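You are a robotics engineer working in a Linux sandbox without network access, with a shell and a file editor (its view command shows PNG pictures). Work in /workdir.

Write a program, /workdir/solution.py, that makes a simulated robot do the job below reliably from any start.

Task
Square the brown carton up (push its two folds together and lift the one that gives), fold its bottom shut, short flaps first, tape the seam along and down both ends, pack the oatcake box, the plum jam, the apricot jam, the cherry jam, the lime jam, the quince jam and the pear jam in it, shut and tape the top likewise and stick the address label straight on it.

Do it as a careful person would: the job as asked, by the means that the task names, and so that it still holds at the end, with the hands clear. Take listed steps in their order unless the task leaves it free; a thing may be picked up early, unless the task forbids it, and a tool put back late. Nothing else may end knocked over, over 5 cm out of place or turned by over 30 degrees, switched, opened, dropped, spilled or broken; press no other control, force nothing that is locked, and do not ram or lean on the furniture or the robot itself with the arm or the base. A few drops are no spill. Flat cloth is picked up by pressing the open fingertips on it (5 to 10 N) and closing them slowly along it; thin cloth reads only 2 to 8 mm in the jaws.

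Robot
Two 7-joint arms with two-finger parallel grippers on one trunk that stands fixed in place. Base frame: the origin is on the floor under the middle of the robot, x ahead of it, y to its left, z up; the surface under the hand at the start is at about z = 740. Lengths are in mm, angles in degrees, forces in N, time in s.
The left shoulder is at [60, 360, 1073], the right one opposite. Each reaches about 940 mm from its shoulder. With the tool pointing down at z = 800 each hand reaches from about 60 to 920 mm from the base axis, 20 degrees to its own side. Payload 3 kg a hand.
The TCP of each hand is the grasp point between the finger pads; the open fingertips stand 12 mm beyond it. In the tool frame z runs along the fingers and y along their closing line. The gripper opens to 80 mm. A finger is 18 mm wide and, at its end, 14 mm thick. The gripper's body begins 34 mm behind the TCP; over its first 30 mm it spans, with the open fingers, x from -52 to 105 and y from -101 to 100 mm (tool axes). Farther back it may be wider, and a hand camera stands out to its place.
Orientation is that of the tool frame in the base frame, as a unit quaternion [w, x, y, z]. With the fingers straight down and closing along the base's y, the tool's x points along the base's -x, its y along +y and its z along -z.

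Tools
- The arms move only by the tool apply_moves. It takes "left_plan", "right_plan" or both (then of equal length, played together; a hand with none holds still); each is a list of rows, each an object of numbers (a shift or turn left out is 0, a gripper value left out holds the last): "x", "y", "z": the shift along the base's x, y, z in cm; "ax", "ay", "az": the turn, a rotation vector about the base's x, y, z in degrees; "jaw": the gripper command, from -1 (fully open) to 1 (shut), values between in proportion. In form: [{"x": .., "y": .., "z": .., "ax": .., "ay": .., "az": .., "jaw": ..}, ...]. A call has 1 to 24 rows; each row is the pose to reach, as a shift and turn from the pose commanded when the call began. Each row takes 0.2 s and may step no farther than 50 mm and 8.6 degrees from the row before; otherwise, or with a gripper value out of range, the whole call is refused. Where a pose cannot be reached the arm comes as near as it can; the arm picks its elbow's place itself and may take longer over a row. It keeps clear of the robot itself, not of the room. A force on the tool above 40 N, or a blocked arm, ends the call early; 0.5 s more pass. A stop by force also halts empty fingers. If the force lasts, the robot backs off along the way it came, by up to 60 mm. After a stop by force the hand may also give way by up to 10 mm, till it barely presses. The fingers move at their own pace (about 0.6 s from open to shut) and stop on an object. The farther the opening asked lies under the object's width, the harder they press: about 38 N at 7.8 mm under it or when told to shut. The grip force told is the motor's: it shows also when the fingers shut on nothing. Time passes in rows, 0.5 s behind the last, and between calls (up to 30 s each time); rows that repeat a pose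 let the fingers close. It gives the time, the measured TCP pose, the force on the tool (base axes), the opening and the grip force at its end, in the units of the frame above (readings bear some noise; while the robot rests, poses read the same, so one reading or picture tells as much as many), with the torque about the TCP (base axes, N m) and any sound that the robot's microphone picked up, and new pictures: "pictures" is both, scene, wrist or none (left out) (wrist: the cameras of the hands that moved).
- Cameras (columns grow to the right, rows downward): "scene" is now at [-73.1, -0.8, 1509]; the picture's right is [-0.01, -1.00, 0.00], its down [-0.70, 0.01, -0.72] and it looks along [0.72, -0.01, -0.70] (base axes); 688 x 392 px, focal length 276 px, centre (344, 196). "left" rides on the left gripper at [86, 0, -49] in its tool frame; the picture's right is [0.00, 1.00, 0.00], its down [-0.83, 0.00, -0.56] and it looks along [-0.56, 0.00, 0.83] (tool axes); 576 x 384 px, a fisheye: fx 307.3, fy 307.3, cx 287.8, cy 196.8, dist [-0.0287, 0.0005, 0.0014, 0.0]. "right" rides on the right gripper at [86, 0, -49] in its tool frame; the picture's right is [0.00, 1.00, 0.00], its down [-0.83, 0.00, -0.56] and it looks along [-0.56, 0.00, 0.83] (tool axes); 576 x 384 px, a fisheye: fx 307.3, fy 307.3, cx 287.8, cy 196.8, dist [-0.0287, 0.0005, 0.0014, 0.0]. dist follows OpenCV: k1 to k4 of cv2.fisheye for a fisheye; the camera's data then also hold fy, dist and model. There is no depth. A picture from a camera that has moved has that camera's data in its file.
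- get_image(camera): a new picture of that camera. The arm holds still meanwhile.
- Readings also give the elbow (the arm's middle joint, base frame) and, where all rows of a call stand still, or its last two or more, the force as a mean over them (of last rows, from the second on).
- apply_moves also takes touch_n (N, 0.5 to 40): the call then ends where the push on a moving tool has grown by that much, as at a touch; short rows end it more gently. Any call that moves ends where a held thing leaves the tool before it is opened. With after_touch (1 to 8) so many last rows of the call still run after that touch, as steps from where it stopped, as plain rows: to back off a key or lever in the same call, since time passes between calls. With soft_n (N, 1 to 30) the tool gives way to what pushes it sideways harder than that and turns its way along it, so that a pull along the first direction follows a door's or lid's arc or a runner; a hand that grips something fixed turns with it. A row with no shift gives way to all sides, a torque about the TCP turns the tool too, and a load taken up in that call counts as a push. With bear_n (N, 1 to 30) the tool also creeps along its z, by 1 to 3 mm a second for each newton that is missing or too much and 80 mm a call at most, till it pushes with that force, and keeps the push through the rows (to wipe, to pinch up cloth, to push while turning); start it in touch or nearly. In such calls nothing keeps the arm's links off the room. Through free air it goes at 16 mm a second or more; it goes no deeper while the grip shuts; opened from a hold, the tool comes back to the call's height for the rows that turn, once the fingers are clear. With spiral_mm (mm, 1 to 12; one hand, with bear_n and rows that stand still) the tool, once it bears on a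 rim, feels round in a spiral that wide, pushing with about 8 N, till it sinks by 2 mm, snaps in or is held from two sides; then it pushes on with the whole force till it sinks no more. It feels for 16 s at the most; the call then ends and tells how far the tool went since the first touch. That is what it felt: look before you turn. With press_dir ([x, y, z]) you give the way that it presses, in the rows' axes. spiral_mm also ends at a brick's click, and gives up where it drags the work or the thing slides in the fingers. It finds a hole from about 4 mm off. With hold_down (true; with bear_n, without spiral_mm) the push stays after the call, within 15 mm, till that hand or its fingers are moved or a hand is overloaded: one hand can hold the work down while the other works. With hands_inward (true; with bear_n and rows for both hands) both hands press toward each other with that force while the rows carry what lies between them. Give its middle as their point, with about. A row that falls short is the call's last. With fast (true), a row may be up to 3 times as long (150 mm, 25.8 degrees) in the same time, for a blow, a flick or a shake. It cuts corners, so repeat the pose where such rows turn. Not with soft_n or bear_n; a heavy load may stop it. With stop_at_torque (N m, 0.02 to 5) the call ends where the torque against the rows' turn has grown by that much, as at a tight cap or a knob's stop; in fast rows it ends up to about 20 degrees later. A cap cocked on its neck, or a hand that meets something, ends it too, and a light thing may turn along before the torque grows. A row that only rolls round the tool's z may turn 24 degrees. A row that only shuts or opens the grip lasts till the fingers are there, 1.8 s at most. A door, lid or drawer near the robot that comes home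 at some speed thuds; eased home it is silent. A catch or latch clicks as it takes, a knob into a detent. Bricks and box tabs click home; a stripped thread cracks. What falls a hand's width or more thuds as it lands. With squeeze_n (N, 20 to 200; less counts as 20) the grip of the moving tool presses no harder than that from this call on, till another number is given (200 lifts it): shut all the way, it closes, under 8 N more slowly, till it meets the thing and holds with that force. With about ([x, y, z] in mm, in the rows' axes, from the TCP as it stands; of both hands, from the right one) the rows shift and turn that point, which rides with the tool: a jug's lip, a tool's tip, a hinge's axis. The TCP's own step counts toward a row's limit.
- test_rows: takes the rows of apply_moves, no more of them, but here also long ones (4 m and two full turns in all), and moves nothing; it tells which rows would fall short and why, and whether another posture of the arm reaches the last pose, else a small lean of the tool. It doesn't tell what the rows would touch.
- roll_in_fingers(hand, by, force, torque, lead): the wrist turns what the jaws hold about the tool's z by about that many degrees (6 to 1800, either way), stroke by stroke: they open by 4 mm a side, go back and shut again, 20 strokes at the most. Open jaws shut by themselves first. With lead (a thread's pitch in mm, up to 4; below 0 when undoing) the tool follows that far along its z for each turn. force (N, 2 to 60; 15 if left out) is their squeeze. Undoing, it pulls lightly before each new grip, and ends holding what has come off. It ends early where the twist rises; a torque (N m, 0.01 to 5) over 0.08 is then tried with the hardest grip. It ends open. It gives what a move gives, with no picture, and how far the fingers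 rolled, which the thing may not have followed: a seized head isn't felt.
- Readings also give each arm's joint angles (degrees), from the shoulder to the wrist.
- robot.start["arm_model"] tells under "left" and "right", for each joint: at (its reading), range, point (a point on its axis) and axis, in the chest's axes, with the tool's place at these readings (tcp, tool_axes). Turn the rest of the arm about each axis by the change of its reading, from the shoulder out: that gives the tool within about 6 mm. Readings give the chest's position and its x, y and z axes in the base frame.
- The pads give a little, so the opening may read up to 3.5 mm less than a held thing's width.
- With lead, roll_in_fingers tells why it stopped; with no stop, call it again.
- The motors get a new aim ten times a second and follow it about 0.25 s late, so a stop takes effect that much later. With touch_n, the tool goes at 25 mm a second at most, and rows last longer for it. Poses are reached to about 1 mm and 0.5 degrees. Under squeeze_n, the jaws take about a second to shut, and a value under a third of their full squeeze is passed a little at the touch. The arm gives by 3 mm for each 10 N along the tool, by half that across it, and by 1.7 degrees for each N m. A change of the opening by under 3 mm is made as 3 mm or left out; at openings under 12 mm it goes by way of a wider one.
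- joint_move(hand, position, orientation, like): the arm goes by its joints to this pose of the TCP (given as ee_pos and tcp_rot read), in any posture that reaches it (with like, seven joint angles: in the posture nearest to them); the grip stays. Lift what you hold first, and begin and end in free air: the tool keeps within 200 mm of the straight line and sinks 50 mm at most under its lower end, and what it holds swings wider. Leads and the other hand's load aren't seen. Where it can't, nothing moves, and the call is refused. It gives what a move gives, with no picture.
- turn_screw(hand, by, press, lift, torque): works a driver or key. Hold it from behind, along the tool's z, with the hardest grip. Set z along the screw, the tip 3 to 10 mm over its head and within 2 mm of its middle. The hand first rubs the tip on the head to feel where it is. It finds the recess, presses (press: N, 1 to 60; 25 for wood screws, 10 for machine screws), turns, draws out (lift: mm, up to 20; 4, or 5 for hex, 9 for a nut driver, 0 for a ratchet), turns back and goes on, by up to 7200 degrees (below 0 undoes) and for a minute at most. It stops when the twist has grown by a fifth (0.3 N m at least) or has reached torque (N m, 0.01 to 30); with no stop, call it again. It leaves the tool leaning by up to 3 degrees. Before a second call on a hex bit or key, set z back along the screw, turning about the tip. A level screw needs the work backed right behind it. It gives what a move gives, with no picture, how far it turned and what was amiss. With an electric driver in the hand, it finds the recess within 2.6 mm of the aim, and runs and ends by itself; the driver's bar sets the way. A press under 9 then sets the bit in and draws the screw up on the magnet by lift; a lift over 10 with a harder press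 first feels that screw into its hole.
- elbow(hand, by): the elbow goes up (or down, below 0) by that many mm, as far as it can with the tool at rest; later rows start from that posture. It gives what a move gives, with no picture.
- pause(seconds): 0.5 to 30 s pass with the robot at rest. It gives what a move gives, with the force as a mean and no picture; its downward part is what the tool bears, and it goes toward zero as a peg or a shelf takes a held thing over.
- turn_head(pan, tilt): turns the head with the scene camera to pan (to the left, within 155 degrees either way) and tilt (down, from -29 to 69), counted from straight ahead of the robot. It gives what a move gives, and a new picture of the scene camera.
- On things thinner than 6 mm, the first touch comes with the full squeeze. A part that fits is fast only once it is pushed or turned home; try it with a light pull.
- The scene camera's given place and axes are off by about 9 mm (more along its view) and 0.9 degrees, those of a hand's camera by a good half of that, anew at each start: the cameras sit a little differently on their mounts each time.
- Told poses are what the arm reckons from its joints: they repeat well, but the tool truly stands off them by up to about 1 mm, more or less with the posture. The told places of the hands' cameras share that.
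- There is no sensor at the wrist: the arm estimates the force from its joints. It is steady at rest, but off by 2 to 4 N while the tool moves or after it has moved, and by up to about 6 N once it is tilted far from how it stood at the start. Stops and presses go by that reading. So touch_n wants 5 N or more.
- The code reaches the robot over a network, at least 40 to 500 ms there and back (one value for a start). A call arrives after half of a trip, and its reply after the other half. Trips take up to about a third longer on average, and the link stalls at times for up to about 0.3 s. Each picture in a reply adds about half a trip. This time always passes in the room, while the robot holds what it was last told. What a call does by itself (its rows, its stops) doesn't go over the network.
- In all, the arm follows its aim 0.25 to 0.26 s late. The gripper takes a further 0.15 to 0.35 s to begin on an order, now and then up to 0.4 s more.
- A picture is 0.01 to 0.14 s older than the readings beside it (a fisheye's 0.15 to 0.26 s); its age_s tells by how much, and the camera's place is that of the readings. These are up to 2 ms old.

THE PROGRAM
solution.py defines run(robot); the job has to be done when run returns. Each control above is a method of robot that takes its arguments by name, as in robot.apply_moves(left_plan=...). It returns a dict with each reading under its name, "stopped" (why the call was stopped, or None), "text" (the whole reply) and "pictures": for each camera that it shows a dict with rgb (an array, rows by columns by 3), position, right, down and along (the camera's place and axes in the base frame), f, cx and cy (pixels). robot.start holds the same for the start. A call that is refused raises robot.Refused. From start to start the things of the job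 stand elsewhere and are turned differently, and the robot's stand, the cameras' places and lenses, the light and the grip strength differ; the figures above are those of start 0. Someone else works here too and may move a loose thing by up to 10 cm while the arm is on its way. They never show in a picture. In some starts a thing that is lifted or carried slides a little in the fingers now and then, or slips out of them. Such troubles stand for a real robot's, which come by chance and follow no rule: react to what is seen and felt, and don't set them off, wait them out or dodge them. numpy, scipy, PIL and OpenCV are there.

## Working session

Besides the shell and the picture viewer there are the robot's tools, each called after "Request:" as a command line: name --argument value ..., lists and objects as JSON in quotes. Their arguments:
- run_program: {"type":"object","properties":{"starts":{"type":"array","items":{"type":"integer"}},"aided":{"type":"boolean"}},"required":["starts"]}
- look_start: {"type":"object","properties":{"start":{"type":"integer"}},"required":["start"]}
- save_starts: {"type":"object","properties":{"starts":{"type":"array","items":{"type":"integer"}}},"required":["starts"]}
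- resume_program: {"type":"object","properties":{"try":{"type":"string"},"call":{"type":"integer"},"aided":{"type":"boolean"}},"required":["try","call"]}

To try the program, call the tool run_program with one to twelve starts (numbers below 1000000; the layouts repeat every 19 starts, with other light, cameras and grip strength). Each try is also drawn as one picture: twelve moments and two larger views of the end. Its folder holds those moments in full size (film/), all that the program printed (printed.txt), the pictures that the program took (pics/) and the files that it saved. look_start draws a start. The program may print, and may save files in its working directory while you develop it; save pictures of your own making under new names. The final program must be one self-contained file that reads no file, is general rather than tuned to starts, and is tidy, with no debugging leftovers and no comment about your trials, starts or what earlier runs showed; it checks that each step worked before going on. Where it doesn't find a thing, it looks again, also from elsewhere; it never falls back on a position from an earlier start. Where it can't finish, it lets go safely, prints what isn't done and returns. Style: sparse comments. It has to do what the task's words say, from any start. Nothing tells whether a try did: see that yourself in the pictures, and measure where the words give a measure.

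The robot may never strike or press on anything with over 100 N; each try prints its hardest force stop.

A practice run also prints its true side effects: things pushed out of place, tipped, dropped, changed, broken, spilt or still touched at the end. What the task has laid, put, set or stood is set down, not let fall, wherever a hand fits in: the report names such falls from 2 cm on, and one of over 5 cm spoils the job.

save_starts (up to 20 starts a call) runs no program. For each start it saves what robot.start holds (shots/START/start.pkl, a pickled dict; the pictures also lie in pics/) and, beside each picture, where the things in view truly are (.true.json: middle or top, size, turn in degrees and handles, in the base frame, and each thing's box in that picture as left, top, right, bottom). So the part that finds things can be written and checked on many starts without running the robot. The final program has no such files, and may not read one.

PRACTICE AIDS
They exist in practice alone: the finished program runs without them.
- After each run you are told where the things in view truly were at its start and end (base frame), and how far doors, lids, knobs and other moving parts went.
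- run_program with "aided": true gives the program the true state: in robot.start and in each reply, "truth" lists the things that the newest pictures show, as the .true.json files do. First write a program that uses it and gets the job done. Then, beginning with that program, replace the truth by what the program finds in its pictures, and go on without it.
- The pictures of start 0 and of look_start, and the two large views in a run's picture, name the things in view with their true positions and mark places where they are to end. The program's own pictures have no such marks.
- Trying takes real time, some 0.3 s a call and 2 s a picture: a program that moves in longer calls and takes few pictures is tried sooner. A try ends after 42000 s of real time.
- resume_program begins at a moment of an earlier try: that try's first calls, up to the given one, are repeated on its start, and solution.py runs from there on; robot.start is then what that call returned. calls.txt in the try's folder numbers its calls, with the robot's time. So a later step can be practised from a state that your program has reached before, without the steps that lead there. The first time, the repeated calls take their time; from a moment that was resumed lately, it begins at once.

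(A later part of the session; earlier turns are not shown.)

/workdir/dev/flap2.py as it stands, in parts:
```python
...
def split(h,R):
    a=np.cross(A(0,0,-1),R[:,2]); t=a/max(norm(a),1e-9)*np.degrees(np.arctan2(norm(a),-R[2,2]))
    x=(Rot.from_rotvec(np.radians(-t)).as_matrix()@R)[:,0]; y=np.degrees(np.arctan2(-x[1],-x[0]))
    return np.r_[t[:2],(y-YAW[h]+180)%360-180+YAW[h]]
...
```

```bash
cd /workdir/dev; python3 - <<'E'
import json,numpy as np
np.set_printoptions(precision=2,suppress=True)
L=[r for r in map(json.loads,open(f'/workdir/runs/115_start106/log.jsonl')) if 'run_tape' in r.get('where','') and 'get_ready' not in r['where'] and 'right_ee_pos' in r and r['tag']=='taping the top' and 'gun' not in r['where']]
for r in L: print(r['n'],r['where'].split('run_tape:')[1][:4],np.array(r['right_ee_pos']).round(),np.array(r['right_contact_force']).round(),np.array(r['right_wrist_torque'])[0].round(2),r['right_gripper_width'],r['note'][:40])
E
python3 lg.py 115_start90 385 425 | cut -c1-220
```

```text
530 1790 [ 642. -289. 1079.] [ 1. -2. -3.] -0.26 22.0 
531 1790 [ 643. -289. 1079.] [ 2. -1. -4.] -0.24 22.0 
532 1791 [ 643. -289. 1079.] [ 2. -1. -4.] -0.38 22.0 
533 1792 [ 643. -289. 1079.] [ 2. -2. -4.] -0.19 22.0 
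534 1794 [ 635. -353.  901.] [-0.  0. -5.] -0.34 22.0 
535 1796 [ 639. -323.  902.] [ 1. -6. -4.] -0.94 22.4 heard: rip
536 1797 [ 642. -290.  997.] [ 1. -0. -5.] -0.32 22.0 heard: snap, rip
537 1797 [ 652. -206. 1034.] [ 3. -1.  4.] 0.05 22.4 heard: rip
538 1800 [ 664. -117. 1036.] [ 4. -2.  5.] 0.35 22.2 heard: rip, rip
539 1801 [ 664. -117. 1036.] [ 4. -2.  5.] 0.23 22.2 
540 1802 [ 664. -117. 1036.] [ 3. -2.  5.] 0.22 22.2 
541 1803 [ 680.   16. 1044.] [ 0. -1.  8.] -0.59 22.0 heard: rip, rip
542 1803 [ 696.  147. 1027.] [ 0. -1.  1.] -0.49 22.2 heard: rip, rip
543 1803 [706. 231. 959.] [ 1. -1. -0.] -0.46 22.0 
544 1804 [706. 231. 959.] [ 0. -0. -1.] -0.45 22.0 
545 1805 [706. 231. 959.] [ 1. -1.  0.] -0.49 22.0 
546 1806 [706. 231. 959.] [ 1. -1.  0.] -0.33 22.0 
547 1807 [708. 254. 915.] [ 2.  4. -3.] 0.44 22.9 heard: rip
548 1808 [707. 250. 876.] [-0.  4. -3.] 0.36 23.5 heard: rip, snap, rip
549 1809 [706. 236. 940.] [ 2. -2. -6.] 0.0 23.3 
550 1810 [706. 236. 939.] [ 2. -1. -4.] 0.04 23.3 
551 1812 [707. 236. 940.] [ 2. -1. -5.] 0.07 23.3 
552 1813 [ 659. -157. 1150.] [ 2. -1. -6.] -0.18 22.0 heard: snap
582 1790 [ 644. -288. 1079.] [ 1. -0. -2.] -0.18 22.0 
583 1790 [ 644. -289. 1080.] [ 2. -2. -4.] -0.21 22.0 
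584 1791 [ 644. -289. 1080.] [ 2. -2. -4.] -0.25 22.0 
585 1792 [ 644. -289. 1080.] [ 1. -2. -4.] -0.23 22.0 
586 1794 [ 636. -354.  902.] [ 3. -0. -5.] -0.32 22.0 
587 1796 [ 641. -322.  901.] [ 2. -6. -2.] -0.85 22.4 heard: rip
588 1797 [ 644. -290.  997.] [ 1. -2. -2.] -0.3 22.0 heard: snap, rip, rip
589 1797 [ 654. -207. 1033.] [ 2. -1.  4.] 0.29 22.2 heard: rip
590 1800 [ 664. -117. 1036.] [ 3. -4.  6.] 0.04 22.2 heard: rip, rip
591 1801 [ 664. -117. 1036.] [ 3. -4.  6.] 0.05 22.2 
592 1802 [ 664. -117. 1036.] [ 2. -4.  6.] 0.31 22.2 
593 1803 [ 680.   15. 1044.] [ 3. -4. 10.] -0.71 22.0 heard: rip, rip
594 1803 [ 694.  147. 1027.] [ 3. -3.  5.] -0.79 22.2 heard: rip, rip
595 1803 [703. 231. 959.] [ 0. -2. -1.] -0.54 22.2 
596 1804 [703. 231. 959.] [ 1. -2. -0.] -0.54 22.2 
597 1805 [703. 231. 959.] [ 1. -2. -0.] -0.49 22.2 
598 1806 [703. 231. 959.] [ 2. -3. -1.] -0.47 22.2 
599 1807 [705. 255. 915.] [ 2.  2. -3.] 0.39 22.7 heard: rip
600 1808 [705. 251. 876.] [ 1.  3. -1.] 0.42 23.3 heard: rip, snap, rip
601 1809 [704. 236. 939.] [ 1. -2. -4.] -0.19 23.3 
602 1810 [704. 236. 939.] [ 0. -3. -5.] -0.01 23.3 
603 1812 [704. 236. 940.] [ 1. -2. -4.] 0.01 23.3 
604 1813 [ 660. -158. 1151.] [ 1. -0. -3.] -0.01 22.0 heard: snap
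385 get_i shut:1738>inspect:1354>look:1262  
386 get_i shut:1738>inspect:1354>look:1262  
386 CARTON top 2 guess (622.4, -29.4, -12.4) [-58, -58, -18, -18] got (622.4, -29.4, -12.8) [-60, -58, -18, -18] 0.62 true (622.0, -28.0, -12.8) [-59, -58, -19, -17] [89.9]
387 apply begin:1652>travel:785>play:239 l[696 251 982]F[-2 -1 2]w80 r[568 -314 983]F[0 1 2]w80 
388 apply shut:1750>perform:1665>play:239 l[693 236 852]F[-1 -1 1]w80 r[572 -300 853]F[0 0 1]w80 
389 apply shut:1750>perform:1665>play:239 l[667 124 892]F[0 0 2]w80 r[597 -187 892]F[1 -2 4]w80 
390 apply shut:1750>perform:1665>play:239 l[661 95 838]F[0 1 8]w80 r[604 -157 839]F[1 3 8]w80 
391 apply shut:1750>perform:1665>play:239 l[671 142 978]F[0 1 2]w80 r[593 -206 979]F[1 2 0]w80 
392 apply inspect:1353>travel:785>play:239 l[677 214 1034]F[-1 0 1]w80 r[567 -273 1034]F[1 1 1]w80 
393 pause inspect:1354>look:1261>rest:259 l[677 214 1034]F[-1 1 1]w80 r[567 -273 1034]F[1 1 1]w80 
394 get_i shut:1738>inspect:1354>look:1262  
395 get_i shut:1738>inspect:1354>look:1262  
395 CARTON top 2 guess (622.4, -29.4, -12.8) [50, 50, -18, -18] got (622.0, -29.3, -12.6) [44, 42, -18, -16] 0.68 true (622.0, -28.0, -12.8) [47, 45, -19, -17] [89.9]
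396 apply begin:1652>travel:785>play:239 l[629 185 1034]F[0 3 4]w80 r[621 -240 1034]F[1 1 2]w80 
397 apply begin:1652>travel:785>play:239 l[584 157 1034]F[1 2 2]w80 r[661 -216 1035]F[0 1 1]w80 
398 apply shut:1747>perform:1665>play:239 l[583 152 897]F[1 5 4]w80 r[661 -210 897]F[1 0 2]w80 
399 apply shut:1747>perform:1665>play:239 l[568 87 858]F[1 1 13]w80 r[676 -145 860]F[-1 4 13]w80 
400 apply shut:1747>perform:1665>play:239 l[596 81 875]F[-12 8 27]w48 r[649 -140 876]F[8 0 24]w49 
401 apply shut:1747>perform:1665>play:239 l[604 80 869]F[-4 2 12]w26 r[645 -140 870]F[1 1 9]w25 row 9 (left hand): passed its limit at 48 N 
402 apply back_out:1658>shift:269>play:239 l[606 90 892]F[0 3 2]w19 r[641 -150 893]F[3 1 0]w19 
403 apply back_out:1658>shift:269>play:239 l[611 109 907]F[2 3 2]w18 r[637 -169 908]F[2 2 0]w19 
404 apply back_out:1658>shift:269>play:239 l[611 109 1007]F[1 4 1]w18 r[637 -169 1008]F[2 1 1]w19 
405 apply inspect:1353>travel:785>play:239 l[646 164 1018]F[-1 0 2]w80 r[585 -246 1022]F[0 1 1]w80 
406 apply inspect:1353>travel:785>play:239 l[677 215 1028]F[0 0 0]w80 r[566 -273 1027]F[2 1 2]w80 
407 pause inspect:1354>look:1261>rest:259 l[677 214 1028]F[0 0 0]w80 r[566 -273 1027]F[2 1 2]w80 
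408 get_i shut:1738>inspect:1354>look:1262  
409 get_i shut:1738>inspect:1354>look:1262  
409 CARTON top 2 guess (622.0, -29.3, -12.6) [85, 85, 33, 33] got (622.8, -29.5, -21.2) [82, 80, 18, 18] 0.74 true (622.5, -29.0, -20.9) [82, 82, 18, 16] [89.9]
410 apply begin:1652>travel:785>play:239 l[642 186 1031]F[1 3 3]w80 r[603 -244 1032]F[1 0 2]w80 
411 apply begin:1652>travel:785>play:239 l[613 160 1035]F[1 1 2]w80 r[633 -219 1035]F[0 1 1]w80 
412 apply shut:1747>perform:1665>play:239 l[611 155 897]F[0 5 3]w80 r[635 -215 897]F[1 2 1]w80 
413 apply shut:1747>perform:1665>play:239 l[588 96 859]F[-2 4 14]w79 r[658 -154 860]F[-2 1 14]w80 
414 apply shut:1747>perform:1665>play:239 l[615 85 875]F[-8 8 24]w48 r[632 -145 876]F[3 -3 24]w49 
415 apply shut:1747>perform:1665>play:239 l[622 83 865]F[-6 9 15]w15 r[629 -143 865]F[2 1 10]w19 row 18 (left hand): the held thing left the tool
416 apply shut:1747>perform:1665>play:239 l[617 84 876]F[4 3 6]w52 r[632 -144 876]F[3 -1 5]w50 
417 apply shut:1747>perform:1665>play:239 l[632 126 897]F[1 3 2]w52 r[614 -185 896]F[1 2 2]w51 
418 apply shut:1747>perform:1665>play:239 l[640 149 994]F[2 2 2]w52 r[605 -208 994]F[2 2 1]w51 
419 apply inspect:1353>travel:785>play:239 l[680 178 1012]F[-2 3 2]w80 r[550 -247 1017]F[2 1 1]w80 
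420 apply inspect:1353>travel:785>play:239 l[715 202 1026]F[1 0 1]w80 r[531 -262 1025]F[2 0 1]w80 
421 pause inspect:1354>look:1261>rest:259 l[715 202 1026]F[1 0 1]w80 r[531 -262 1026]F[1 0 1]w80 
422 get_i shut:1738>inspect:1354>look:1262  
423 get_i shut:1738>inspect:1354>look:1262  
423 CARTON top 2 guess (622.8, -29.5, -21.2) [85, 85, 33, 33] got (623.1, -28.7, -21.0) [84, 85, 33, 36] 0.79 true (623.0, -28.5, -21.2) [86, 86, 32, 34] [89.8]
424 apply begin:1652>travel:785>play:239 l[544 108 997]F[0 2 2]w50 r[702 -164 997]F[1 0 1]w50 
425 apply shut:1744>perform:1665>play:239 l[507 25 917]F[0 0 3]w50 r[738 -82 917]F[0 0 2]w50 
```

```bash
cd /workdir/dev; cat t57.py; python3 t57.py 115; python3 t57.py 110; python3 t57.py 106
```

```text
import json,glob,sys,re,numpy as np
for f in sorted(sum((glob.glob(f'/workdir/runs/{a}*/log.jsonl') for a in sys.argv[1:]),[])):
    src=open(f.replace('log.jsonl','solution.py')).read().split('\n'); o={}
    for r in map(json.loads,open(f)):
        m=re.search(r'shut:(\d+)>perform:\d+>play',r.get('where',''))
        if m and 'tuck' in src[int(m[1])-1]:
            o.setdefault(r['tag'][13:16],[]).append('%d/%d%s'%(np.linalg.norm(r['left_contact_force']),np.linalg.norm(r['right_contact_force']),'!' if r['stopped'] else ''))
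    if o: print(f[14:25],*(k+' '+' '.join(v) for k,v in o.items()))
115_start10 bot 2/2 11/10 27/19 11/6! 8/4 3/2 1/3 top 1/1 10/7 28/19 24/17 5/3 3/1 1/2
115_start10 bot 2/1 13/12 28/22 11/7! 6/5 2/1 3/1 top 3/1 13/11 34/23 29/21 5/2 3/2 2/2
115_start10 bot 2/3 9/8 21/19 11/9! 6/4 1/0 1/1 top 1/3 9/9 27/19 11/9! 5/4 2/3 1/3
115_start11 bot 2/3 11/11 22/20 19/16 1/4 1/3 2/2 top 2/2 9/11 27/22 22/19 3/5 1/3 1/2
115_start85 bot 4/4 12/5 27/17 25/16 4/3 5/4 3/4 top 4/3 12/6 30/16 24/15 5/2 5/4 4/3
115_start86 bot 2/5 9/15 25/30 21/26 2/5 3/3 2/5 top 2/5 8/16 28/27 8/13! 4/10 3/5 3/7
115_start88 bot 4/1 8/12 22/23 9/11! 2/6 4/2 3/1 top 2/4 8/14 28/24 22/21 3/6 2/3 2/2
115_start89 bot 1/3 8/13 23/24 20/25 2/5 0/3 0/3 top 1/3 8/14 31/26 21/25 5/7 1/4 1/3
115_start90 bot 4/2 11/12 30/24 28/20 6/5 4/3 4/2 top 6/1 13/13 30/25 12/9! 6/2 14/14 26/23 18/9! 7/6 4/2 3/2
115_start92 bot 6/3 12/11 23/25 25/21 7/3 9/4 7/4 top 7/2 11/10 26/23 22/19 9/4 6/2 6/4
115_start93 bot 4/2 12/12 25/24 22/21 3/5 2/2 3/2 top 4/3 14/11 34/23 24/21 4/4 4/2 4/2
115_start94 bot 1/1 11/9 26/21 26/18 4/2 1/1 0/2 top 2/1 11/8 27/19 13/7! 3/3 4/1 0/0
110_start74 bot 3/2 8/11 24/23 20/21 1/4 3/3 3/2 top 3/1 10/11 30/23 25/21 1/5 1/3 4/3
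110_start76 bot 2/2 10/9 24/21 9/9! 7/5 5/2 3/1 top 5/2 11/10 30/22 24/18 8/2 4/1 4/1
110_start77 bot 3/4 12/11 28/24 25/22 6/7 1/4 2/4 top 3/4 10/10 26/23 10/12! 9/9 4/5 2/6
110_start78 bot 0/4 7/8 23/25 20/20 2/6 3/5 3/6 top 2/4 6/10 27/25 19/19 3/6 3/6 3/5
110_start79 bot 5/1 7/8 22/20 20/18 7/2 6/2 5/2 top 6/2 7/7 29/20 21/16 4/2 5/3 6/3
110_start80 bot 2/3 10/12 21/22 9/9! 5/7 3/4 4/4 top 3/3 10/11 24/20 11/11! 9/8 3/3 4/3
110_start82 bot 2/6 12/8 25/16 27/15 3/6 2/6 3/6 top 2/7 12/8 28/16 28/16 5/9 3/7 2/7
110_start83 bot 0/2 8/8 23/21 22/19 2/2 1/2 1/2 top 0/1 8/8 24/21 10/8! 5/5 1/2 1/2
110_start84 bot 4/4 11/9 27/18 12/6! 4/5 5/4 4/3 top 6/3 12/8 31/17 24/17 3/5 5/3 5/5
110_start87 bot 7/2 7/7 18/16 20/13 6/2 7/3 6/0 6/2 7/7 15/14 13/18 6/3 6/3 8/3
110_start91 bot 2/2 10/11 22/20 10/9! 6/6 1/3 1/2
106_start65 bot 1/2 11/10 26/25 23/20 4/4 1/1 0/1 top 2/2 11/11 33/26 24/23 4/4 1/2 0/3
106_start67 bot 2/3 16/17 30/28 28/31 2/7 4/5 3/4 top 2/5 14/17 34/27 13/17! 5/12 2/5 5/6
106_start69 bot 1/2 10/13 25/27 23/21 2/2 2/4 1/2 top 0/2 14/12 33/24 32/20 9/6!
106_start70 bot 4/5 11/12 24/27 19/22 4/6 4/2 4/2 top 3/3 11/14 27/28 23/23 3/4 5/4 4/3
106_start71 bot 1/3 17/10 31/22 29/18 5/6 1/3 1/5 top 1/4 17/11 36/22 27/19 4/5 1/4 0/3
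106_start72 bot 3/2 11/10 26/22 21/19 5/3 2/3 1/3
106_start73 bot 2/2 16/12 28/25 25/22 5/2 2/1 4/2 top 2/2 12/11 31/24 10/10! 8/8 3/2 3/2
```

```bash
cd /workdir/src; wc -l p*.py; cat p1_core.py
```

```text
  302 p1_core.py
  339 p2_view.py
  197 p3_pilot.py
  229 p4_moves.py
  117 p5_carton.py
  769 p6_job.py
 1953 total
"""Squares a flat carton, shuts and tapes its bottom, packs it, shuts and tapes its top, labels it."""
from collections import namedtuple
from contextlib import suppress
from copy import copy
from itertools import chain, product

import cv2
import numpy as np
from scipy.optimize import least_squares, linear_sum_assignment
from scipy.spatial.transform import Rotation

LEFT, RIGHT = 'left', 'right'
SIDES = {LEFT: 1, RIGHT: -1}
TABLE = 740.0


class Trouble(Exception):
    """A step did not work."""


class Stopped(Trouble):
    """A move ended early."""


class Slipped(Trouble):
    """What a hand held has left it."""


def require(condition, complaint):
    if not condition:
        raise Trouble(complaint)


# ---------------------------------------------------------------- geometry

def vec(*values):
    return np.array(values, float)


def norm(v):
    return float(np.linalg.norm(v))


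def unit(v):
    return np.asarray(v, float) / norm(v)


def cos(degrees):
    return np.cos(np.radians(degrees))


def sin(degrees):
    return np.sin(np.radians(degrees))


def bearing(v):
    return float(np.degrees(np.arctan2(v[1], v[0])))


def wrap(angle, period=360, about=0):
    return (angle - about + period / 2) % period - period / 2 + about


def turn(rotvec):
    return Rotation.from_rotvec(np.radians(rotvec)).as_matrix()


def rotvec(R):
    return np.degrees(Rotation.from_matrix(R).as_rotvec())


def Rx(angle):
    return turn(vec(angle, 0, 0))


def Ry(angle):
    return turn(vec(0, angle, 0))


def Rz(angle):
    return turn(vec(0, 0, angle))


def tool(z, x):
    """The orientation with the fingers along z and the hand's camera on the side of x."""
    z = unit(z)
    x = unit(vec(*x) - z * (z @ x))
    return np.c_[x, np.cross(z, x), z]


DOWN = tool((0, 0, -1), (-1, 0, 0))
UP = vec(0, 0, 1)


class Frame:
    """A place and a turn on the table; heights stay those of the base frame."""

    def __init__(self, x, y, yaw):
        self.x, self.y, self.yaw = float(x), float(y), float(yaw)
        self.origin, self.R = vec(x, y, 0), Rz(yaw)

    def at(self, *p):
        return self.origin + self.R @ vec(*p)

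    def points(self, P):
        return self.origin + P @ self.R.T

    def local(self, P):
        return (P - self.origin) @ self.R

    def pose(self, p, R, *more):
        return (self.at(*p), self.R @ R, *more)

    def moved(self, x, y, yaw=0):
        return Frame(*self.at(x, y, 0)[:2], self.yaw + yaw)

    def distance(self, other):
        return norm(self.origin - other.origin)


BASE = Frame(0, 0, 0)


# ---------------------------------------------------------------- arms

class Arm:
    """Kinematics of one arm, for many postures at once."""

    def __init__(self, model, chest):
        self.zero = vec(*model['at'])
        self.low, self.high = np.array(model['range']).T
        self.points = np.array(model['point']) + chest
        self.axes = np.array([unit(a) for a in model['axis']])
        self.tcp = vec(*model['tcp']) + chest
        self.R = Rotation.from_matrix(np.array(model['tool_axes']).T).as_matrix()

    def forward(self, q):
        R, t = np.tile(np.eye(3), (len(q), 1, 1)), np.zeros((len(q), 3))
        points, axes = [], []
        for point, axis, angle in zip(self.points, self.axes, (q - self.zero).T):
            points.append(R @ point + t)
            axes.append(R @ axis)
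            R = R @ turn(angle[:, None] * axis)
            t = points[-1] - R @ point
        return R @ self.tcp + t, R @ self.R, np.stack(points, 1), np.stack(axes, 1)

    def follow(self, q, p, R, rounds=3):
        """Goes to the poses by the least joint motion, as the robot does. Gives joints and miss."""
        for i in range(rounds + 1):
            tcp, now, points, axes = self.forward(q)
            error = np.c_[p - tcp, np.radians(rotvec(R @ now.transpose(0, 2, 1))) * 300]
            if i == rounds:
                return q, np.linalg.norm(error, axis=1)
            Jt = np.radians(np.concatenate([np.cross(axes, tcp[:, None] - points), axes * 300], 2))
            for _ in range(2):
                step = (Jt @ np.linalg.solve(Jt.transpose(0, 2, 1) @ Jt + .05 * np.eye(6), error[..., None]))[..., 0]
                Jt = Jt * ~((q <= self.low) & (step < 0) | (q >= self.high) & (step > 0))[..., None]
            step *= np.minimum(1, 15 / (abs(step).max(1, keepdims=True) + 1e-9))
            q = np.clip(q + step, self.low, self.high)

    def slack(self, q):
        """Degrees to the nearest joint limit. A stretched elbow counts as one,
        and nearly so does a wound-up shoulder with its axes in line, since it may then wind on."""
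        wound = np.maximum(np.maximum(95 - abs(q[:, 0]), abs(q[:, 1]) - 8), 2)
        return np.min([np.minimum(q - self.low, self.high - q).min(1), q[:, 3] - 32, wound], 0)

    def links(self, q):
        """Balls round elbow and wrist: their middles and radii."""
        tcp, R, P, X = self.forward(q)
        bend = P[:, 4] + 384 * X[:, 4] * np.sign(((P[:, 3] - P[:, 4]) * X[:, 4]).sum(1))[:, None]
        return (np.stack([P[:, 2], bend, P[:, 3] + 60 * X[:, 3], P[:, 3] - 60 * X[:, 3],
                          P[:, 4] + 65 * X[:, 5], P[:, 4] - 65 * X[:, 5], tcp - 240 * R[..., 2]], 1),
                vec(75, 75, 72, 72, 60, 60, 58))


YAW_MIDDLE = {LEFT: -53, RIGHT: 57}


def lean_and_yaw(hand, R):
    axis = np.cross(-UP, R[:, 2])
    lean = axis / max(norm(axis), 1e-9) * np.degrees(np.arctan2(norm(axis), -R[2, 2]))
    return vec(*lean[:2], wrap(bearing(-(turn(-lean) @ R)[:, 0]), about=YAW_MIDDLE[hand]))


def swing(hand, start, end):
    """Poses from start to end that turn the wrist the way its last joint can go."""
    a, b = lean_and_yaw(hand, start[1]), lean_and_yaw(hand, end[1])
    count = int(max(norm(end[0] - start[0]) / 44, norm(b - a) / 7)) + 1
    share = np.arange(1, count + 1)[:, None] / count
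    v = a + (b - a) * share
    return list(zip(start[0] + (end[0] - start[0]) * share, turn(v * (1, 1, 0)) @ turn(v * UP) @ DOWN))


def subdivide(paths, step, degrees):
    """Cuts paths of waypoints (position, orientation[, opening]) into short rows that run together."""
    rows, last = [], [path[0] for path in paths]
    for stops in list(zip(*paths))[1:]:
        goals = [(*w, *old[len(w):]) for w, old in zip(stops, last)]
        moves = [(w[0] - old[0], rotvec(w[1] @ old[1].T)) for w, old in zip(goals, last)]
        count = int(max(max(norm(d) / step, norm(r) / degrees) for d, r in moves)) + 1
        for share in np.arange(1, count + 1) / count:
            rows.append([(old[0] + d * share, turn(r * share) @ old[1], *w[2:])
                         for old, (d, r), w in zip(last, moves, goals)])
        last = goals
    return rows


class Bot:
    """Moves the hands through waypoints."""

    def __init__(self, robot):
        self.robot, self.state = robot, robot.start
        self.aim = {h: self.pose(h) for h in SIDES}
        self.opening = {h: self.width(h) for h in SIDES}

    def pose(self, hand):
        w, x, y, z = self.state[hand + '_tcp_rot']
        return vec(*self.state[hand + '_ee_pos']), Rotation.from_quat([x, y, z, w]).as_matrix()

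    def joints(self, hand):
        return vec(*self.state[hand + '_joint angles'])

    def force(self, hand):
        return vec(*self.state[hand + '_contact_force'])

    def width(self, hand):
        return self.state[hand + '_gripper_width']

    def squeeze(self, hand):
        return self.state[hand + '_finger_force']

    def play(self, paths, frame=BASE, step=40, degrees=7, rest=0, **options):
        """Plays a path for each hand, together, and rests some rows at the end."""
        count = max(map(len, paths.values()))
        rows = subdivide([[(*self.aim[h], self.opening[h])] + [frame.pose(*w) for w in (path + path[-1:] * count)[:count]]
                          for h, path in paths.items()], step, degrees)
        rows += rows[-1:] * rest
        for part in np.array_split(np.arange(len(rows)), -(-len(rows) // 24)):
            self.send(dict(zip(paths, zip(*(rows[i] for i in part)))), options)

    def send(self, rows, options):
        for h in rows:
            p0, R0 = self.aim[h]
            options = {**options, h + '_plan': [
                dict(zip(('x', 'y', 'z', 'ax', 'ay', 'az', 'jaw'),
                         map(float, (*(p - p0) / 10, *rotvec(R @ R0.T), np.clip(1 - w / 40, -1, 1)))))
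                for p, R, w in rows[h]]}
        self.state = self.robot.apply_moves(**options)
        short = 'out of reach' in self.state['text']
        for h in rows:
            self.aim[h] = self.pose(h) if self.state['stopped'] or short else rows[h][-1][:2]
            self.opening[h] = rows[h][-1][2]
        self.check_stop()
        if short and max(norm(self.pose(h)[0] - rows[h][-1][0]) for h in rows) > 8:
            raise Stopped('a pose is out of reach')

    def rest(self):
        """Lets the arms come to rest in free air. A stop leaves their aim unsure; now it is where they stand."""
        self.state = self.robot.pause(seconds=.5)
        self.aim = {h: self.pose(h) for h in SIDES}

    def check_stop(self):
        why = self.state['stopped']
        if why:
            raise Slipped('a thing slipped out of the fingers') if 'left the tool' in why else Stopped(why.split(';')[0])

    def shift(self, shifts, frame=BASE, **options):
        """Moves hands by one or more offsets from where they are aimed."""
        self.play({h: [(self.aim[h][0] + frame.R @ d, self.aim[h][1]) for d in np.atleast_2d(ds)]
                   for h, ds in shifts.items()}, **options)

    def grip(self, hand, opening, **options):
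        self.play({hand: [(*self.aim[hand], opening)]}, rest=1, **options)
        return self.width(hand)

    def feel(self, hand, places, newtons=7):
        """Goes slowly to one or more places, and tells whether a touch ended the move."""
        try:
            self.play({hand: [(p, self.aim[hand][1]) for p in np.atleast_2d(places)]}, step=5, touch_n=newtons)
        except Stopped:
            return True
        return False

    def press(self, hands, push, newtons, stiffness, reach):
        """Creeps along each hand's way till push() reads this force. Gives the distance gone."""
        gone = 0
        for _ in range(6):
            step = np.clip((newtons - push()) / stiffness, max(-4, -reach - gone), min(4, reach - gone))
            if abs(newtons - push()) < max(2, newtons / 7) or abs(step) < .2:
                break
            self.shift({h: way * step for h, way in hands.items()}, step=3, rest=2)
            gone += step
        return gone

    def reposture(self, hand, p, R, like):
        x, y, z, w = Rotation.from_matrix(R).as_quat()
        self.state = self.robot.joint_move(hand=hand, position=[float(v) for v in p], like=[float(v) for v in like],
                                           orientation=[float(v) for v in (w, x, y, z)])
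        self.aim[hand] = self.pose(hand)
        self.check_stop()
```

```bash
cd /workdir/src; cat p2_view.py
```

```text
# ---------------------------------------------------------------- cameras

def ramp(value, zero, one):
    return np.clip((value - zero) / (one - zero), 0, 1)


def log_colours(rgb):
    """Redness and blueness against green, and brightness."""
    r, g, b = np.log(cv2.GaussianBlur(rgb, (0, 0), .7) + 3).transpose(2, 0, 1)
    return np.dstack([r - g, b - g, g])


def table_colour(picture):
    """The largest greenish surface in a picture; all colours are judged against it."""
    colours = log_colours(cv2.blur(np.asarray(picture['rgb'], np.float32), (5, 5))).reshape(-1, 3)
    colours = colours[colours[:, 2] > 3.8]
    green = np.median(colours[colours[:, 0] < np.percentile(colours[:, 0], 8)], 0)
    for _ in range(4):
        green = np.median(colours[(abs(colours - green)[:, :2] < .05).all(1)], 0)
    return green


COLOURS = {
    'green': lambda r, b, light: ramp(abs(r), .11, .06) * ramp(b, .12, .06) * ramp(light, -1.5, -1.2),
    'solid': lambda r, b, light: ramp(np.hypot(r, b), .08, .16) * ramp(np.hypot(r - .16, b - .085), .04, .08),
    'brass': lambda r, b, light: ramp(abs(r - .33), .14, .07) * ramp(abs(b + .68), .36, .24),
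    'gold': lambda r, b, light: np.maximum(ramp(r, .14, .26) * ramp(b, -.3, -.42) * ramp(b, -1.05, -.9),
                                           ramp(light, .45, .6) * ramp(b - r, -.08, -.2)),
    'yellow': lambda r, b, light: ramp(r, .1, .22) * ramp(b, -.75, -.98),
    'brown': lambda r, b, light: ramp(r - b / 2, .2, .36) * ramp(b, -.95, -.75),
    'blue': lambda r, b, light: ramp(b - r / 2, .22, .42),
    'white': lambda r, b, light: ramp(light, -.05, .25) * ramp(b, -.02, .05) * ramp(r, .03, .1),
}


class View:
    """A picture with its camera; mount is the camera's true shift and turn from its told place."""

    def __init__(self, picture, green, mount):
        self.rgb = np.asarray(picture['rgb'], np.float32)
        self.colours = (log_colours(self.rgb) - green).astype(np.float32)
        self.fields = {}
        self.focal = vec(picture['f'], picture.get('fy', picture['f']))
        self.centre = vec(picture['cx'], picture['cy'])
        self.dist = picture['dist'] if picture.get('model') == 'fisheye' else None
        self.told = vec(*picture['position']), Rotation.from_matrix(
            np.c_[picture['right'], picture['down'], picture['along']]).as_matrix()
        self.seat(mount)
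        self.clear = np.ones(self.rgb.shape[:2], np.float32)
        if self.dist is not None:
            v, u = np.indices(self.clear.shape)
            off = abs(u - self.centre[0])
            self.clear[(v > self.centre[1] + 58) & (off > 75) | (np.hypot(off, v - self.centre[1]) > 310)] = 0

    def seat(self, mount):
        self.position = self.told[0] + self.told[1] @ mount[:3]
        self.axes = self.told[1] @ turn(mount[3:])

    def bend(self, t):
        return 1 + sum(k * t ** (2 * i + 2) for i, k in enumerate(self.dist))

    def project(self, P):
        Q = (P - self.position) @ self.axes
        if self.dist is None:
            return self.centre + self.focal * Q[..., :2] / np.maximum(Q[..., 2:], 1e-6)
        r = np.hypot(Q[..., :1], Q[..., 1:2]) + 1e-9
        t = np.arctan2(r, Q[..., 2:])
        return self.centre + self.focal * Q[..., :2] * t * self.bend(np.minimum(t, 1.4)) / r

    def rays(self, pixels):
        flat = (pixels - self.centre) / self.focal
        t = r = np.linalg.norm(flat, axis=-1, keepdims=True) + 1e-9
        for _ in range(4):
            t = r / self.bend(t)
        return np.concatenate([flat / r * np.sin(t), np.cos(t)], -1) @ self.axes.T

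    def without(self, things):
        view = copy(self)
        view.clear = self.clear.copy()
        for thing in things:
            outline = self.project(thing.frame.points(thing.corners()))
            outline = outline[np.linalg.norm(outline - self.centre, axis=1) < 400]
            if len(outline):
                cv2.fillConvexPoly(view.clear, cv2.convexHull(np.int32(outline)), 0)
        return view

    def field(self, colour):
        if colour not in self.fields:
            self.fields[colour] = COLOURS[colour](*self.colours.transpose(2, 0, 1)).astype(np.float32)
        return self.fields[colour]

    def edges(self, pixels, outward, colour, reach):
        """Where a colour ends along these lines in the picture, and how clearly."""
        steps = np.arange(-reach - 4, reach + 4.1, .5)
        lines = pixels[:, None] + outward[:, None] * steps[:, None]
        profile = sample(self.field(colour), lines)
        drop = cv2.filter2D(profile, -1, vec(*[1] * 6, 0, 0, 0, *[-1] * 6)[None] / 6) - abs(steps) / reach / 12
        drop[:, abs(steps) > reach] = -1
        rough = drop.argmax(1)
        rows = np.arange(len(pixels))
        change = np.linalg.norm(np.gradient(cv2.blur(sample(self.rgb, lines), (3, 1)), axis=1), axis=2)
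        weights = change ** 3 * np.exp(-((steps - steps[rough, None]) / 2) ** 2) + 1e-9
        found = pixels + outward * ((weights @ steps) / weights.sum(1))[:, None]
        return found, drop[rows, rough] * sample(self.clear, found[None])[0]


def sample(image, pixels):
    pixels = pixels.astype(np.float32)
    return cv2.remap(image, pixels[..., 0], pixels[..., 1], cv2.INTER_LINEAR)


def overhead(views, colour, frame, xs, ys, z):
    """A map of one colour at one height, the mean of all views, and where it is seen at all."""
    P = frame.points(np.dstack([*np.meshgrid(xs, ys), np.full((len(ys), len(xs)), z)]))
    total, seen = 0, 0
    for view in views:
        pixels, rays = view.project(P), view.position - P
        weight = sample(view.clear, pixels) * ramp(rays[..., 2] / np.linalg.norm(rays, axis=2), .2, .9) ** 2
        total, seen = total + weight * sample(view.field(colour), pixels), seen + weight
    return (total / np.maximum(seen, 1e-3)).astype(np.float32), seen > 1e-3


def normals(view, P, along, out):
    """The picture's unit directions across an edge, pointing to the side of out."""
    pixels = view.project(P)
    across = (view.project(P + along) - pixels) @ np.array([[0, 1], [-1, 0]])
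    across *= np.sign(((view.project(P + out) - pixels) * across).sum(1, keepdims=True))
    return pixels, across / (np.linalg.norm(across, axis=1, keepdims=True) + 1e-9)


# ---------------------------------------------------------------- things on the table

def disc(x, y, z, radius):
    N = np.array([vec(cos(a), sin(a), 0) for a in range(0, 360, 10)])
    return vec(x, y, z) + radius * N, N


def oblong(x, y, z, length, width, trim=5):
    P, N = [], []
    for angle, half, side in ((0, length, width), (90, width, length), (180, length, width), (270, width, length)):
        for t in np.linspace(trim - side / 2, side / 2 - trim, max(3, min(24, int(side / 5)))):
            P.append(vec(x, y, z) + Rz(angle) @ vec(half / 2, t, 0))
            N.append(Rz(angle)[:, 0])
    return np.array(P), np.array(N)


def arch(start, end, radius):
    P = np.array([vec(x, radius * cos(a), TABLE + 25 + radius * sin(a))
                  for x, way in ((start, 1), (end, -1)) for a in np.linspace(15, 165, 9)[::way]])
    return P, 0 * P


class Kind:
    """How a thing looks from above (rims of one colour) and the room it takes.

    A rim that is not flat counts only where it faces away from the camera.
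    A block is (x, y, half length, half width, corner radius, top).
    It is found where it has the least score, as has its mark, and half of each rim lies within some pixels of an edge."""

    def __init__(self, name, colour, rims, flat, yaws, blocks, least=.4, within=2.2, mark=None):
        self.name, self.colour, self.rims, self.yaws, self.blocks = name, colour, rims, yaws, blocks
        self.least, self.within, self.mark = least, within, mark
        self.P, self.N = (np.concatenate(parts) for parts in zip(*rims))
        self.rim = np.concatenate([np.full(len(rim[0]), k) for k, rim in enumerate(rims)])
        self.flat = np.array(flat)[self.rim]
        self.top = self.P[:, 2].mean()

    def stencil(self, yaw, cell, slant):
        half = int((np.linalg.norm(self.P[:, :2], axis=1).max() + np.ptp(self.P[:, 2])) / cell) + 6
        mask = np.zeros((2 * half + 1,) * 2, np.uint8)
        for P, _ in self.rims:
            outline = (P @ Rz(yaw).T)[:, :2] + (self.top - P[:, 2:]) * slant
            cv2.fillPoly(mask, [np.int32((outline / cell + half) * 16)], 1, shift=4)
        inner = cv2.erode(mask, np.ones((3, 3)))
        ring = cv2.dilate(mask, np.ones((9, 9))) - cv2.dilate(mask, np.ones((3, 3)))
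        return (inner / inner.sum() - ring / ring.sum()).astype(np.float32)

    def scores(self, views, frame, xs, ys):
        plan, _ = overhead(views, self.colour, frame, xs, ys, self.top)
        x, y, z = frame.local(np.mean([view.position for view in views], 0))
        stencils = [self.stencil(yaw, xs[1] - xs[0], vec(x, y) / (z - self.top)) for yaw in self.yaws]
        scores = np.array([cv2.filter2D(plan, -1, stencil, borderType=cv2.BORDER_CONSTANT) for stencil in stencils])
        return np.sqrt(scores.clip(0) * self.mark.scores(views, frame, xs, ys).clip(0)) if self.mark else scores

    def search(self, views, frame, length, width, count=1, cell=3):
        """The best places for it in an oblong round a frame, as (score, frame)."""
        xs, ys = np.arange(-length / 2, length / 2, cell), np.arange(-width / 2, width / 2, cell)
        scores, found = self.scores(views, frame, xs, ys), []
        for _ in range(count):
            k, j, i = np.unravel_index(scores.argmax(), scores.shape)
            found.append((float(scores[k, j, i]), frame.moved(xs[i], ys[j], self.yaws[k])))
            scores[:, np.hypot(*np.meshgrid(xs - xs[i], ys - ys[j])) < 42] = -1
        return found

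    def sightings(self, view, frame, reach):
        """Rim points with the pixels where they are seen; which points these are, and which were looked for."""
        P, N = frame.points(self.P), self.N @ frame.R.T
        pixels, outward = normals(view, P, np.cross(UP, N), N)
        rays = P - view.position
        rays /= np.linalg.norm(rays, axis=1, keepdims=True)
        due = (self.flat | ((rays * N).sum(1) > -.05)) & (rays[:, 2] < -.3) & (sample(view.clear, pixels[None])[0] > .9)
        found, strength = view.edges(pixels, outward, self.colour, reach)
        good = due & (strength > .4)
        return (self.P[good], found[good], outward[good]), good, due

    def fit(self, views, frame, reaches=(10, 5, 3)):
        """Moves a frame onto the rims in the pictures. Gives it, or None unless each rim matches."""
        for reach in reaches:
            seen, good, due = zip(*(self.sightings(view, frame, reach) for view in views))
            if np.sum(good) < 8:
                return None
            result = least_squares(
                lambda x: np.concatenate([misses(view, frame.moved(*x), *s) for view, s in zip(views, seen)]),
                np.zeros(3 if len(self.yaws) > 1 else 2), loss='cauchy', f_scale=reach / 4)
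            frame = frame.moved(*result.x)
        matched, wanted = self.rim[np.nonzero(good)[1]][abs(result.fun) < self.within], self.rim[np.nonzero(due)[1]]
        if all((matched == k).sum() > max(4, (wanted == k).sum() / 2) for k in range(len(self.rims))):
            return frame
        return None


def misses(view, frame, P, found, outward):
    return ((view.project(frame.points(P)) - found) * outward).sum(1)


def plain_top(views, box):
    """Whether the oatcake box shows its top, not a printed side."""
    return overhead(views, 'yellow', box, np.arange(-42, 43, 2), np.arange(-14, 15, 2), BOX.top)[0].mean() > .88


JAR_TOP, LABEL_TOP = TABLE + 64, TABLE + 75
JAR = Kind('jar', 'gold', [disc(0, 0, JAR_TOP, 22.1)], [False], [0], [(0, 0, 0, 0, 25, JAR_TOP)])
LID_ON_EDGE = Kind('lid', 'brass', [arch(23, 33, 23)], [True], range(-180, 180, 6), [])
FALLEN_JAR = Kind('jar', 'solid', [oblong(2, 0, TABLE + 25 + 22 * sin(a), 58, 44 * cos(a), 1) for a in range(-50, 51, 25)],
                  [True] * 5, LID_ON_EDGE.yaws, [(0, 0, 32, 25, 0, TABLE + 50)], least=.56, mark=LID_ON_EDGE)
BOX = Kind('oatcake box', 'yellow', [oblong(0, 0, TABLE + 60, 100, 40)], [False], range(-90, 90, 5),
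           [(0, 0, 50, 20, 0, TABLE + 60)])
FALLEN_BOX = Kind('oatcake box', 'solid', [oblong(0, 0, TABLE + 40, 100, 60)], [False], BOX.yaws,
                  [(0, 0, 50, 30, 0, TABLE + 40)])
LABEL = Kind('label', 'white', [oblong(0, 0, LABEL_TOP, 114, 76)], [True], range(-90, 90, 5),
             [(26, 0, 59, 60, 0, LABEL_TOP), (0, 0, 57, 38, 0, LABEL_TOP)], least=.6, within=6)
STUCK_LABEL = Kind('label', 'white', [oblong(0, 0, TABLE + 105, 114, 76)], [True], range(-90, 90, 5), [])
GUN = Kind('tape gun', 'blue', [oblong(-44.4, 0, TABLE + 43.7, 131, 21, 7), disc(79, 27, TABLE + 55, 37)], [False, True],
           range(-180, 180, 5),
           [(-46, 0, 64, 11, 0, TABLE + 45), (79, 26, 0, 0, 55, TABLE + 58), (155, -25, 30, 10, 12, TABLE + 55)])
FLAT = Kind('flat carton', 'brown', [oblong(0, 0, TABLE + 9, 268, 410)], [False], range(-60, 60, 2),
            [(0, 0, 136, 205, 0, TABLE + 14)])


class Thing:
    def __init__(self, kind, frame):
        self.name = kind.name
        self.become(kind, frame)

    def become(self, kind, frame):
        self.kind, self.frame, self.blocks = kind, frame, kind.blocks

    def corners(self):
        return np.array([(x + i * (length + radius * .85), y + j * (width + radius * .85), z)
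                         for x, y, length, width, radius, top in self.blocks
                         for i in (-1, 0, 1) for j in (-1, 0, 1) for z in (TABLE, top)])

    def gap(self, P):
        Q = self.frame.local(P)
        gap = np.inf
        for x, y, length, width, radius, top in self.blocks:
            beside = np.linalg.norm(np.maximum(abs(Q[..., :2] - (x, y)) - (length, width), 0), axis=-1) - radius
            over = Q[..., 2] - top
            gap = np.minimum(gap, np.where((beside > 0) & (over > 0), np.hypot(beside, over), np.maximum(beside, over)))
        return gap


def find_table(views):
    """The frame at the middle of the table's near edge, with x into the table, and its half width."""
    xs, ys = np.arange(-200, 1500, 5), np.arange(-1300, 1300, 5)
    plan, _ = overhead(views, 'green', BASE, xs, ys, TABLE)
    mask = cv2.morphologyEx(np.uint8(cv2.blur(plan, (3, 3)) > .5), cv2.MORPH_OPEN, np.ones((7, 7)))
    _, parts, stats, _ = cv2.connectedComponentsWithStats(mask)
    j, i = np.nonzero((stats[:, cv2.CC_STAT_AREA] > 1500)[parts] & (mask > 0))
    if not len(i):
        raise Trouble('no table in sight')
    P = np.c_[xs[i], ys[j], 0 * i]
    rect = cv2.minAreaRect(np.float32(P[:, :2]))
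    frame = Frame(0, 0, wrap(rect[2], 90, about=bearing(rect[0])))
    low, high = frame.local(P).min(0), frame.local(P).max(0)
    return frame.moved(low[0], (low[1] + high[1]) / 2), (high[1] - low[1]) / 2


def calibrate(views, jars):
    """Finds how each hand's camera sits on its mount from the jars' lids, seen from all sides."""
    hands = list(views)
    spread = np.tile(vec(4, 4, 4, .4, .4, .4), len(hands))
    x = np.r_[0 * spread, np.ravel([(f.x, f.y) for f in jars])]

    def place(x):
        for hand, mount in zip(hands, x[:len(spread)].reshape(-1, 6)):
            for view in views[hand]:
                view.seat(mount)
        return [Frame(*xy, 0) for xy in x[len(spread):].reshape(-1, 2)]

    def residuals(x):
        frames = place(x)
        return np.concatenate([x[:len(spread)] / spread] + [misses(view, frames[k], *s) / 2 for view, k, s in seen])

    seen = []
    for view in sum(views.values(), []):
        for k, rough in enumerate(jars):
            score, frame = JAR.search([view], rough, 96, 96)[0]
            frame = JAR.fit([view], frame) if score > .5 and frame.distance(rough) < 22 else None
            if frame is not None:
                seen.append((view, k, JAR.sightings(view, frame, 3)[0]))
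    for scale in (5, .7):
        x = least_squares(residuals, x, loss='cauchy', f_scale=scale, x_scale='jac').x
    place(x)
    return dict(zip(hands, x[:len(spread)].reshape(-1, 6)))


JAMS = {'plum': (.30, .08, -1.35), 'apricot': (.42, -.40, -.83), 'cherry': (.53, -.03, -1.15),
        'lime': (-.03, -.40, -.64), 'quince': (.60, -.16, -.96), 'pear': (.19, -.41, -.42)}


def name_jams(views, jars):
    """Names the jars by the colour under their lids, and gives them in the order of packing."""
    costs = []
    for jar in jars:
        P, N = disc(jar.frame.x, jar.frame.y, JAR_TOP - 19, 24)
        colours = [np.mean(list(JAMS.values()), 0)]
        for view in views:
            rays = (view.position - P) / np.linalg.norm(view.position - P, axis=1, keepdims=True)
            pixels = view.project(P)[None]
            seen = ((rays * N).sum(1) > .4) & (rays[:, 2] > .55) & (sample(view.clear, pixels)[0] > .9)
            colours += list(sample(view.colours, pixels)[0][seen])
        costs.append((((np.median(colours, 0) - list(JAMS.values())) * (1, 1, .4)) ** 2).sum(1))
    jars = [jars[i] for i in linear_sum_assignment(np.transpose(costs))[1]]
    for jar, name in zip(jars, JAMS):
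        jar.name = name + ' jam'
    return jars
```

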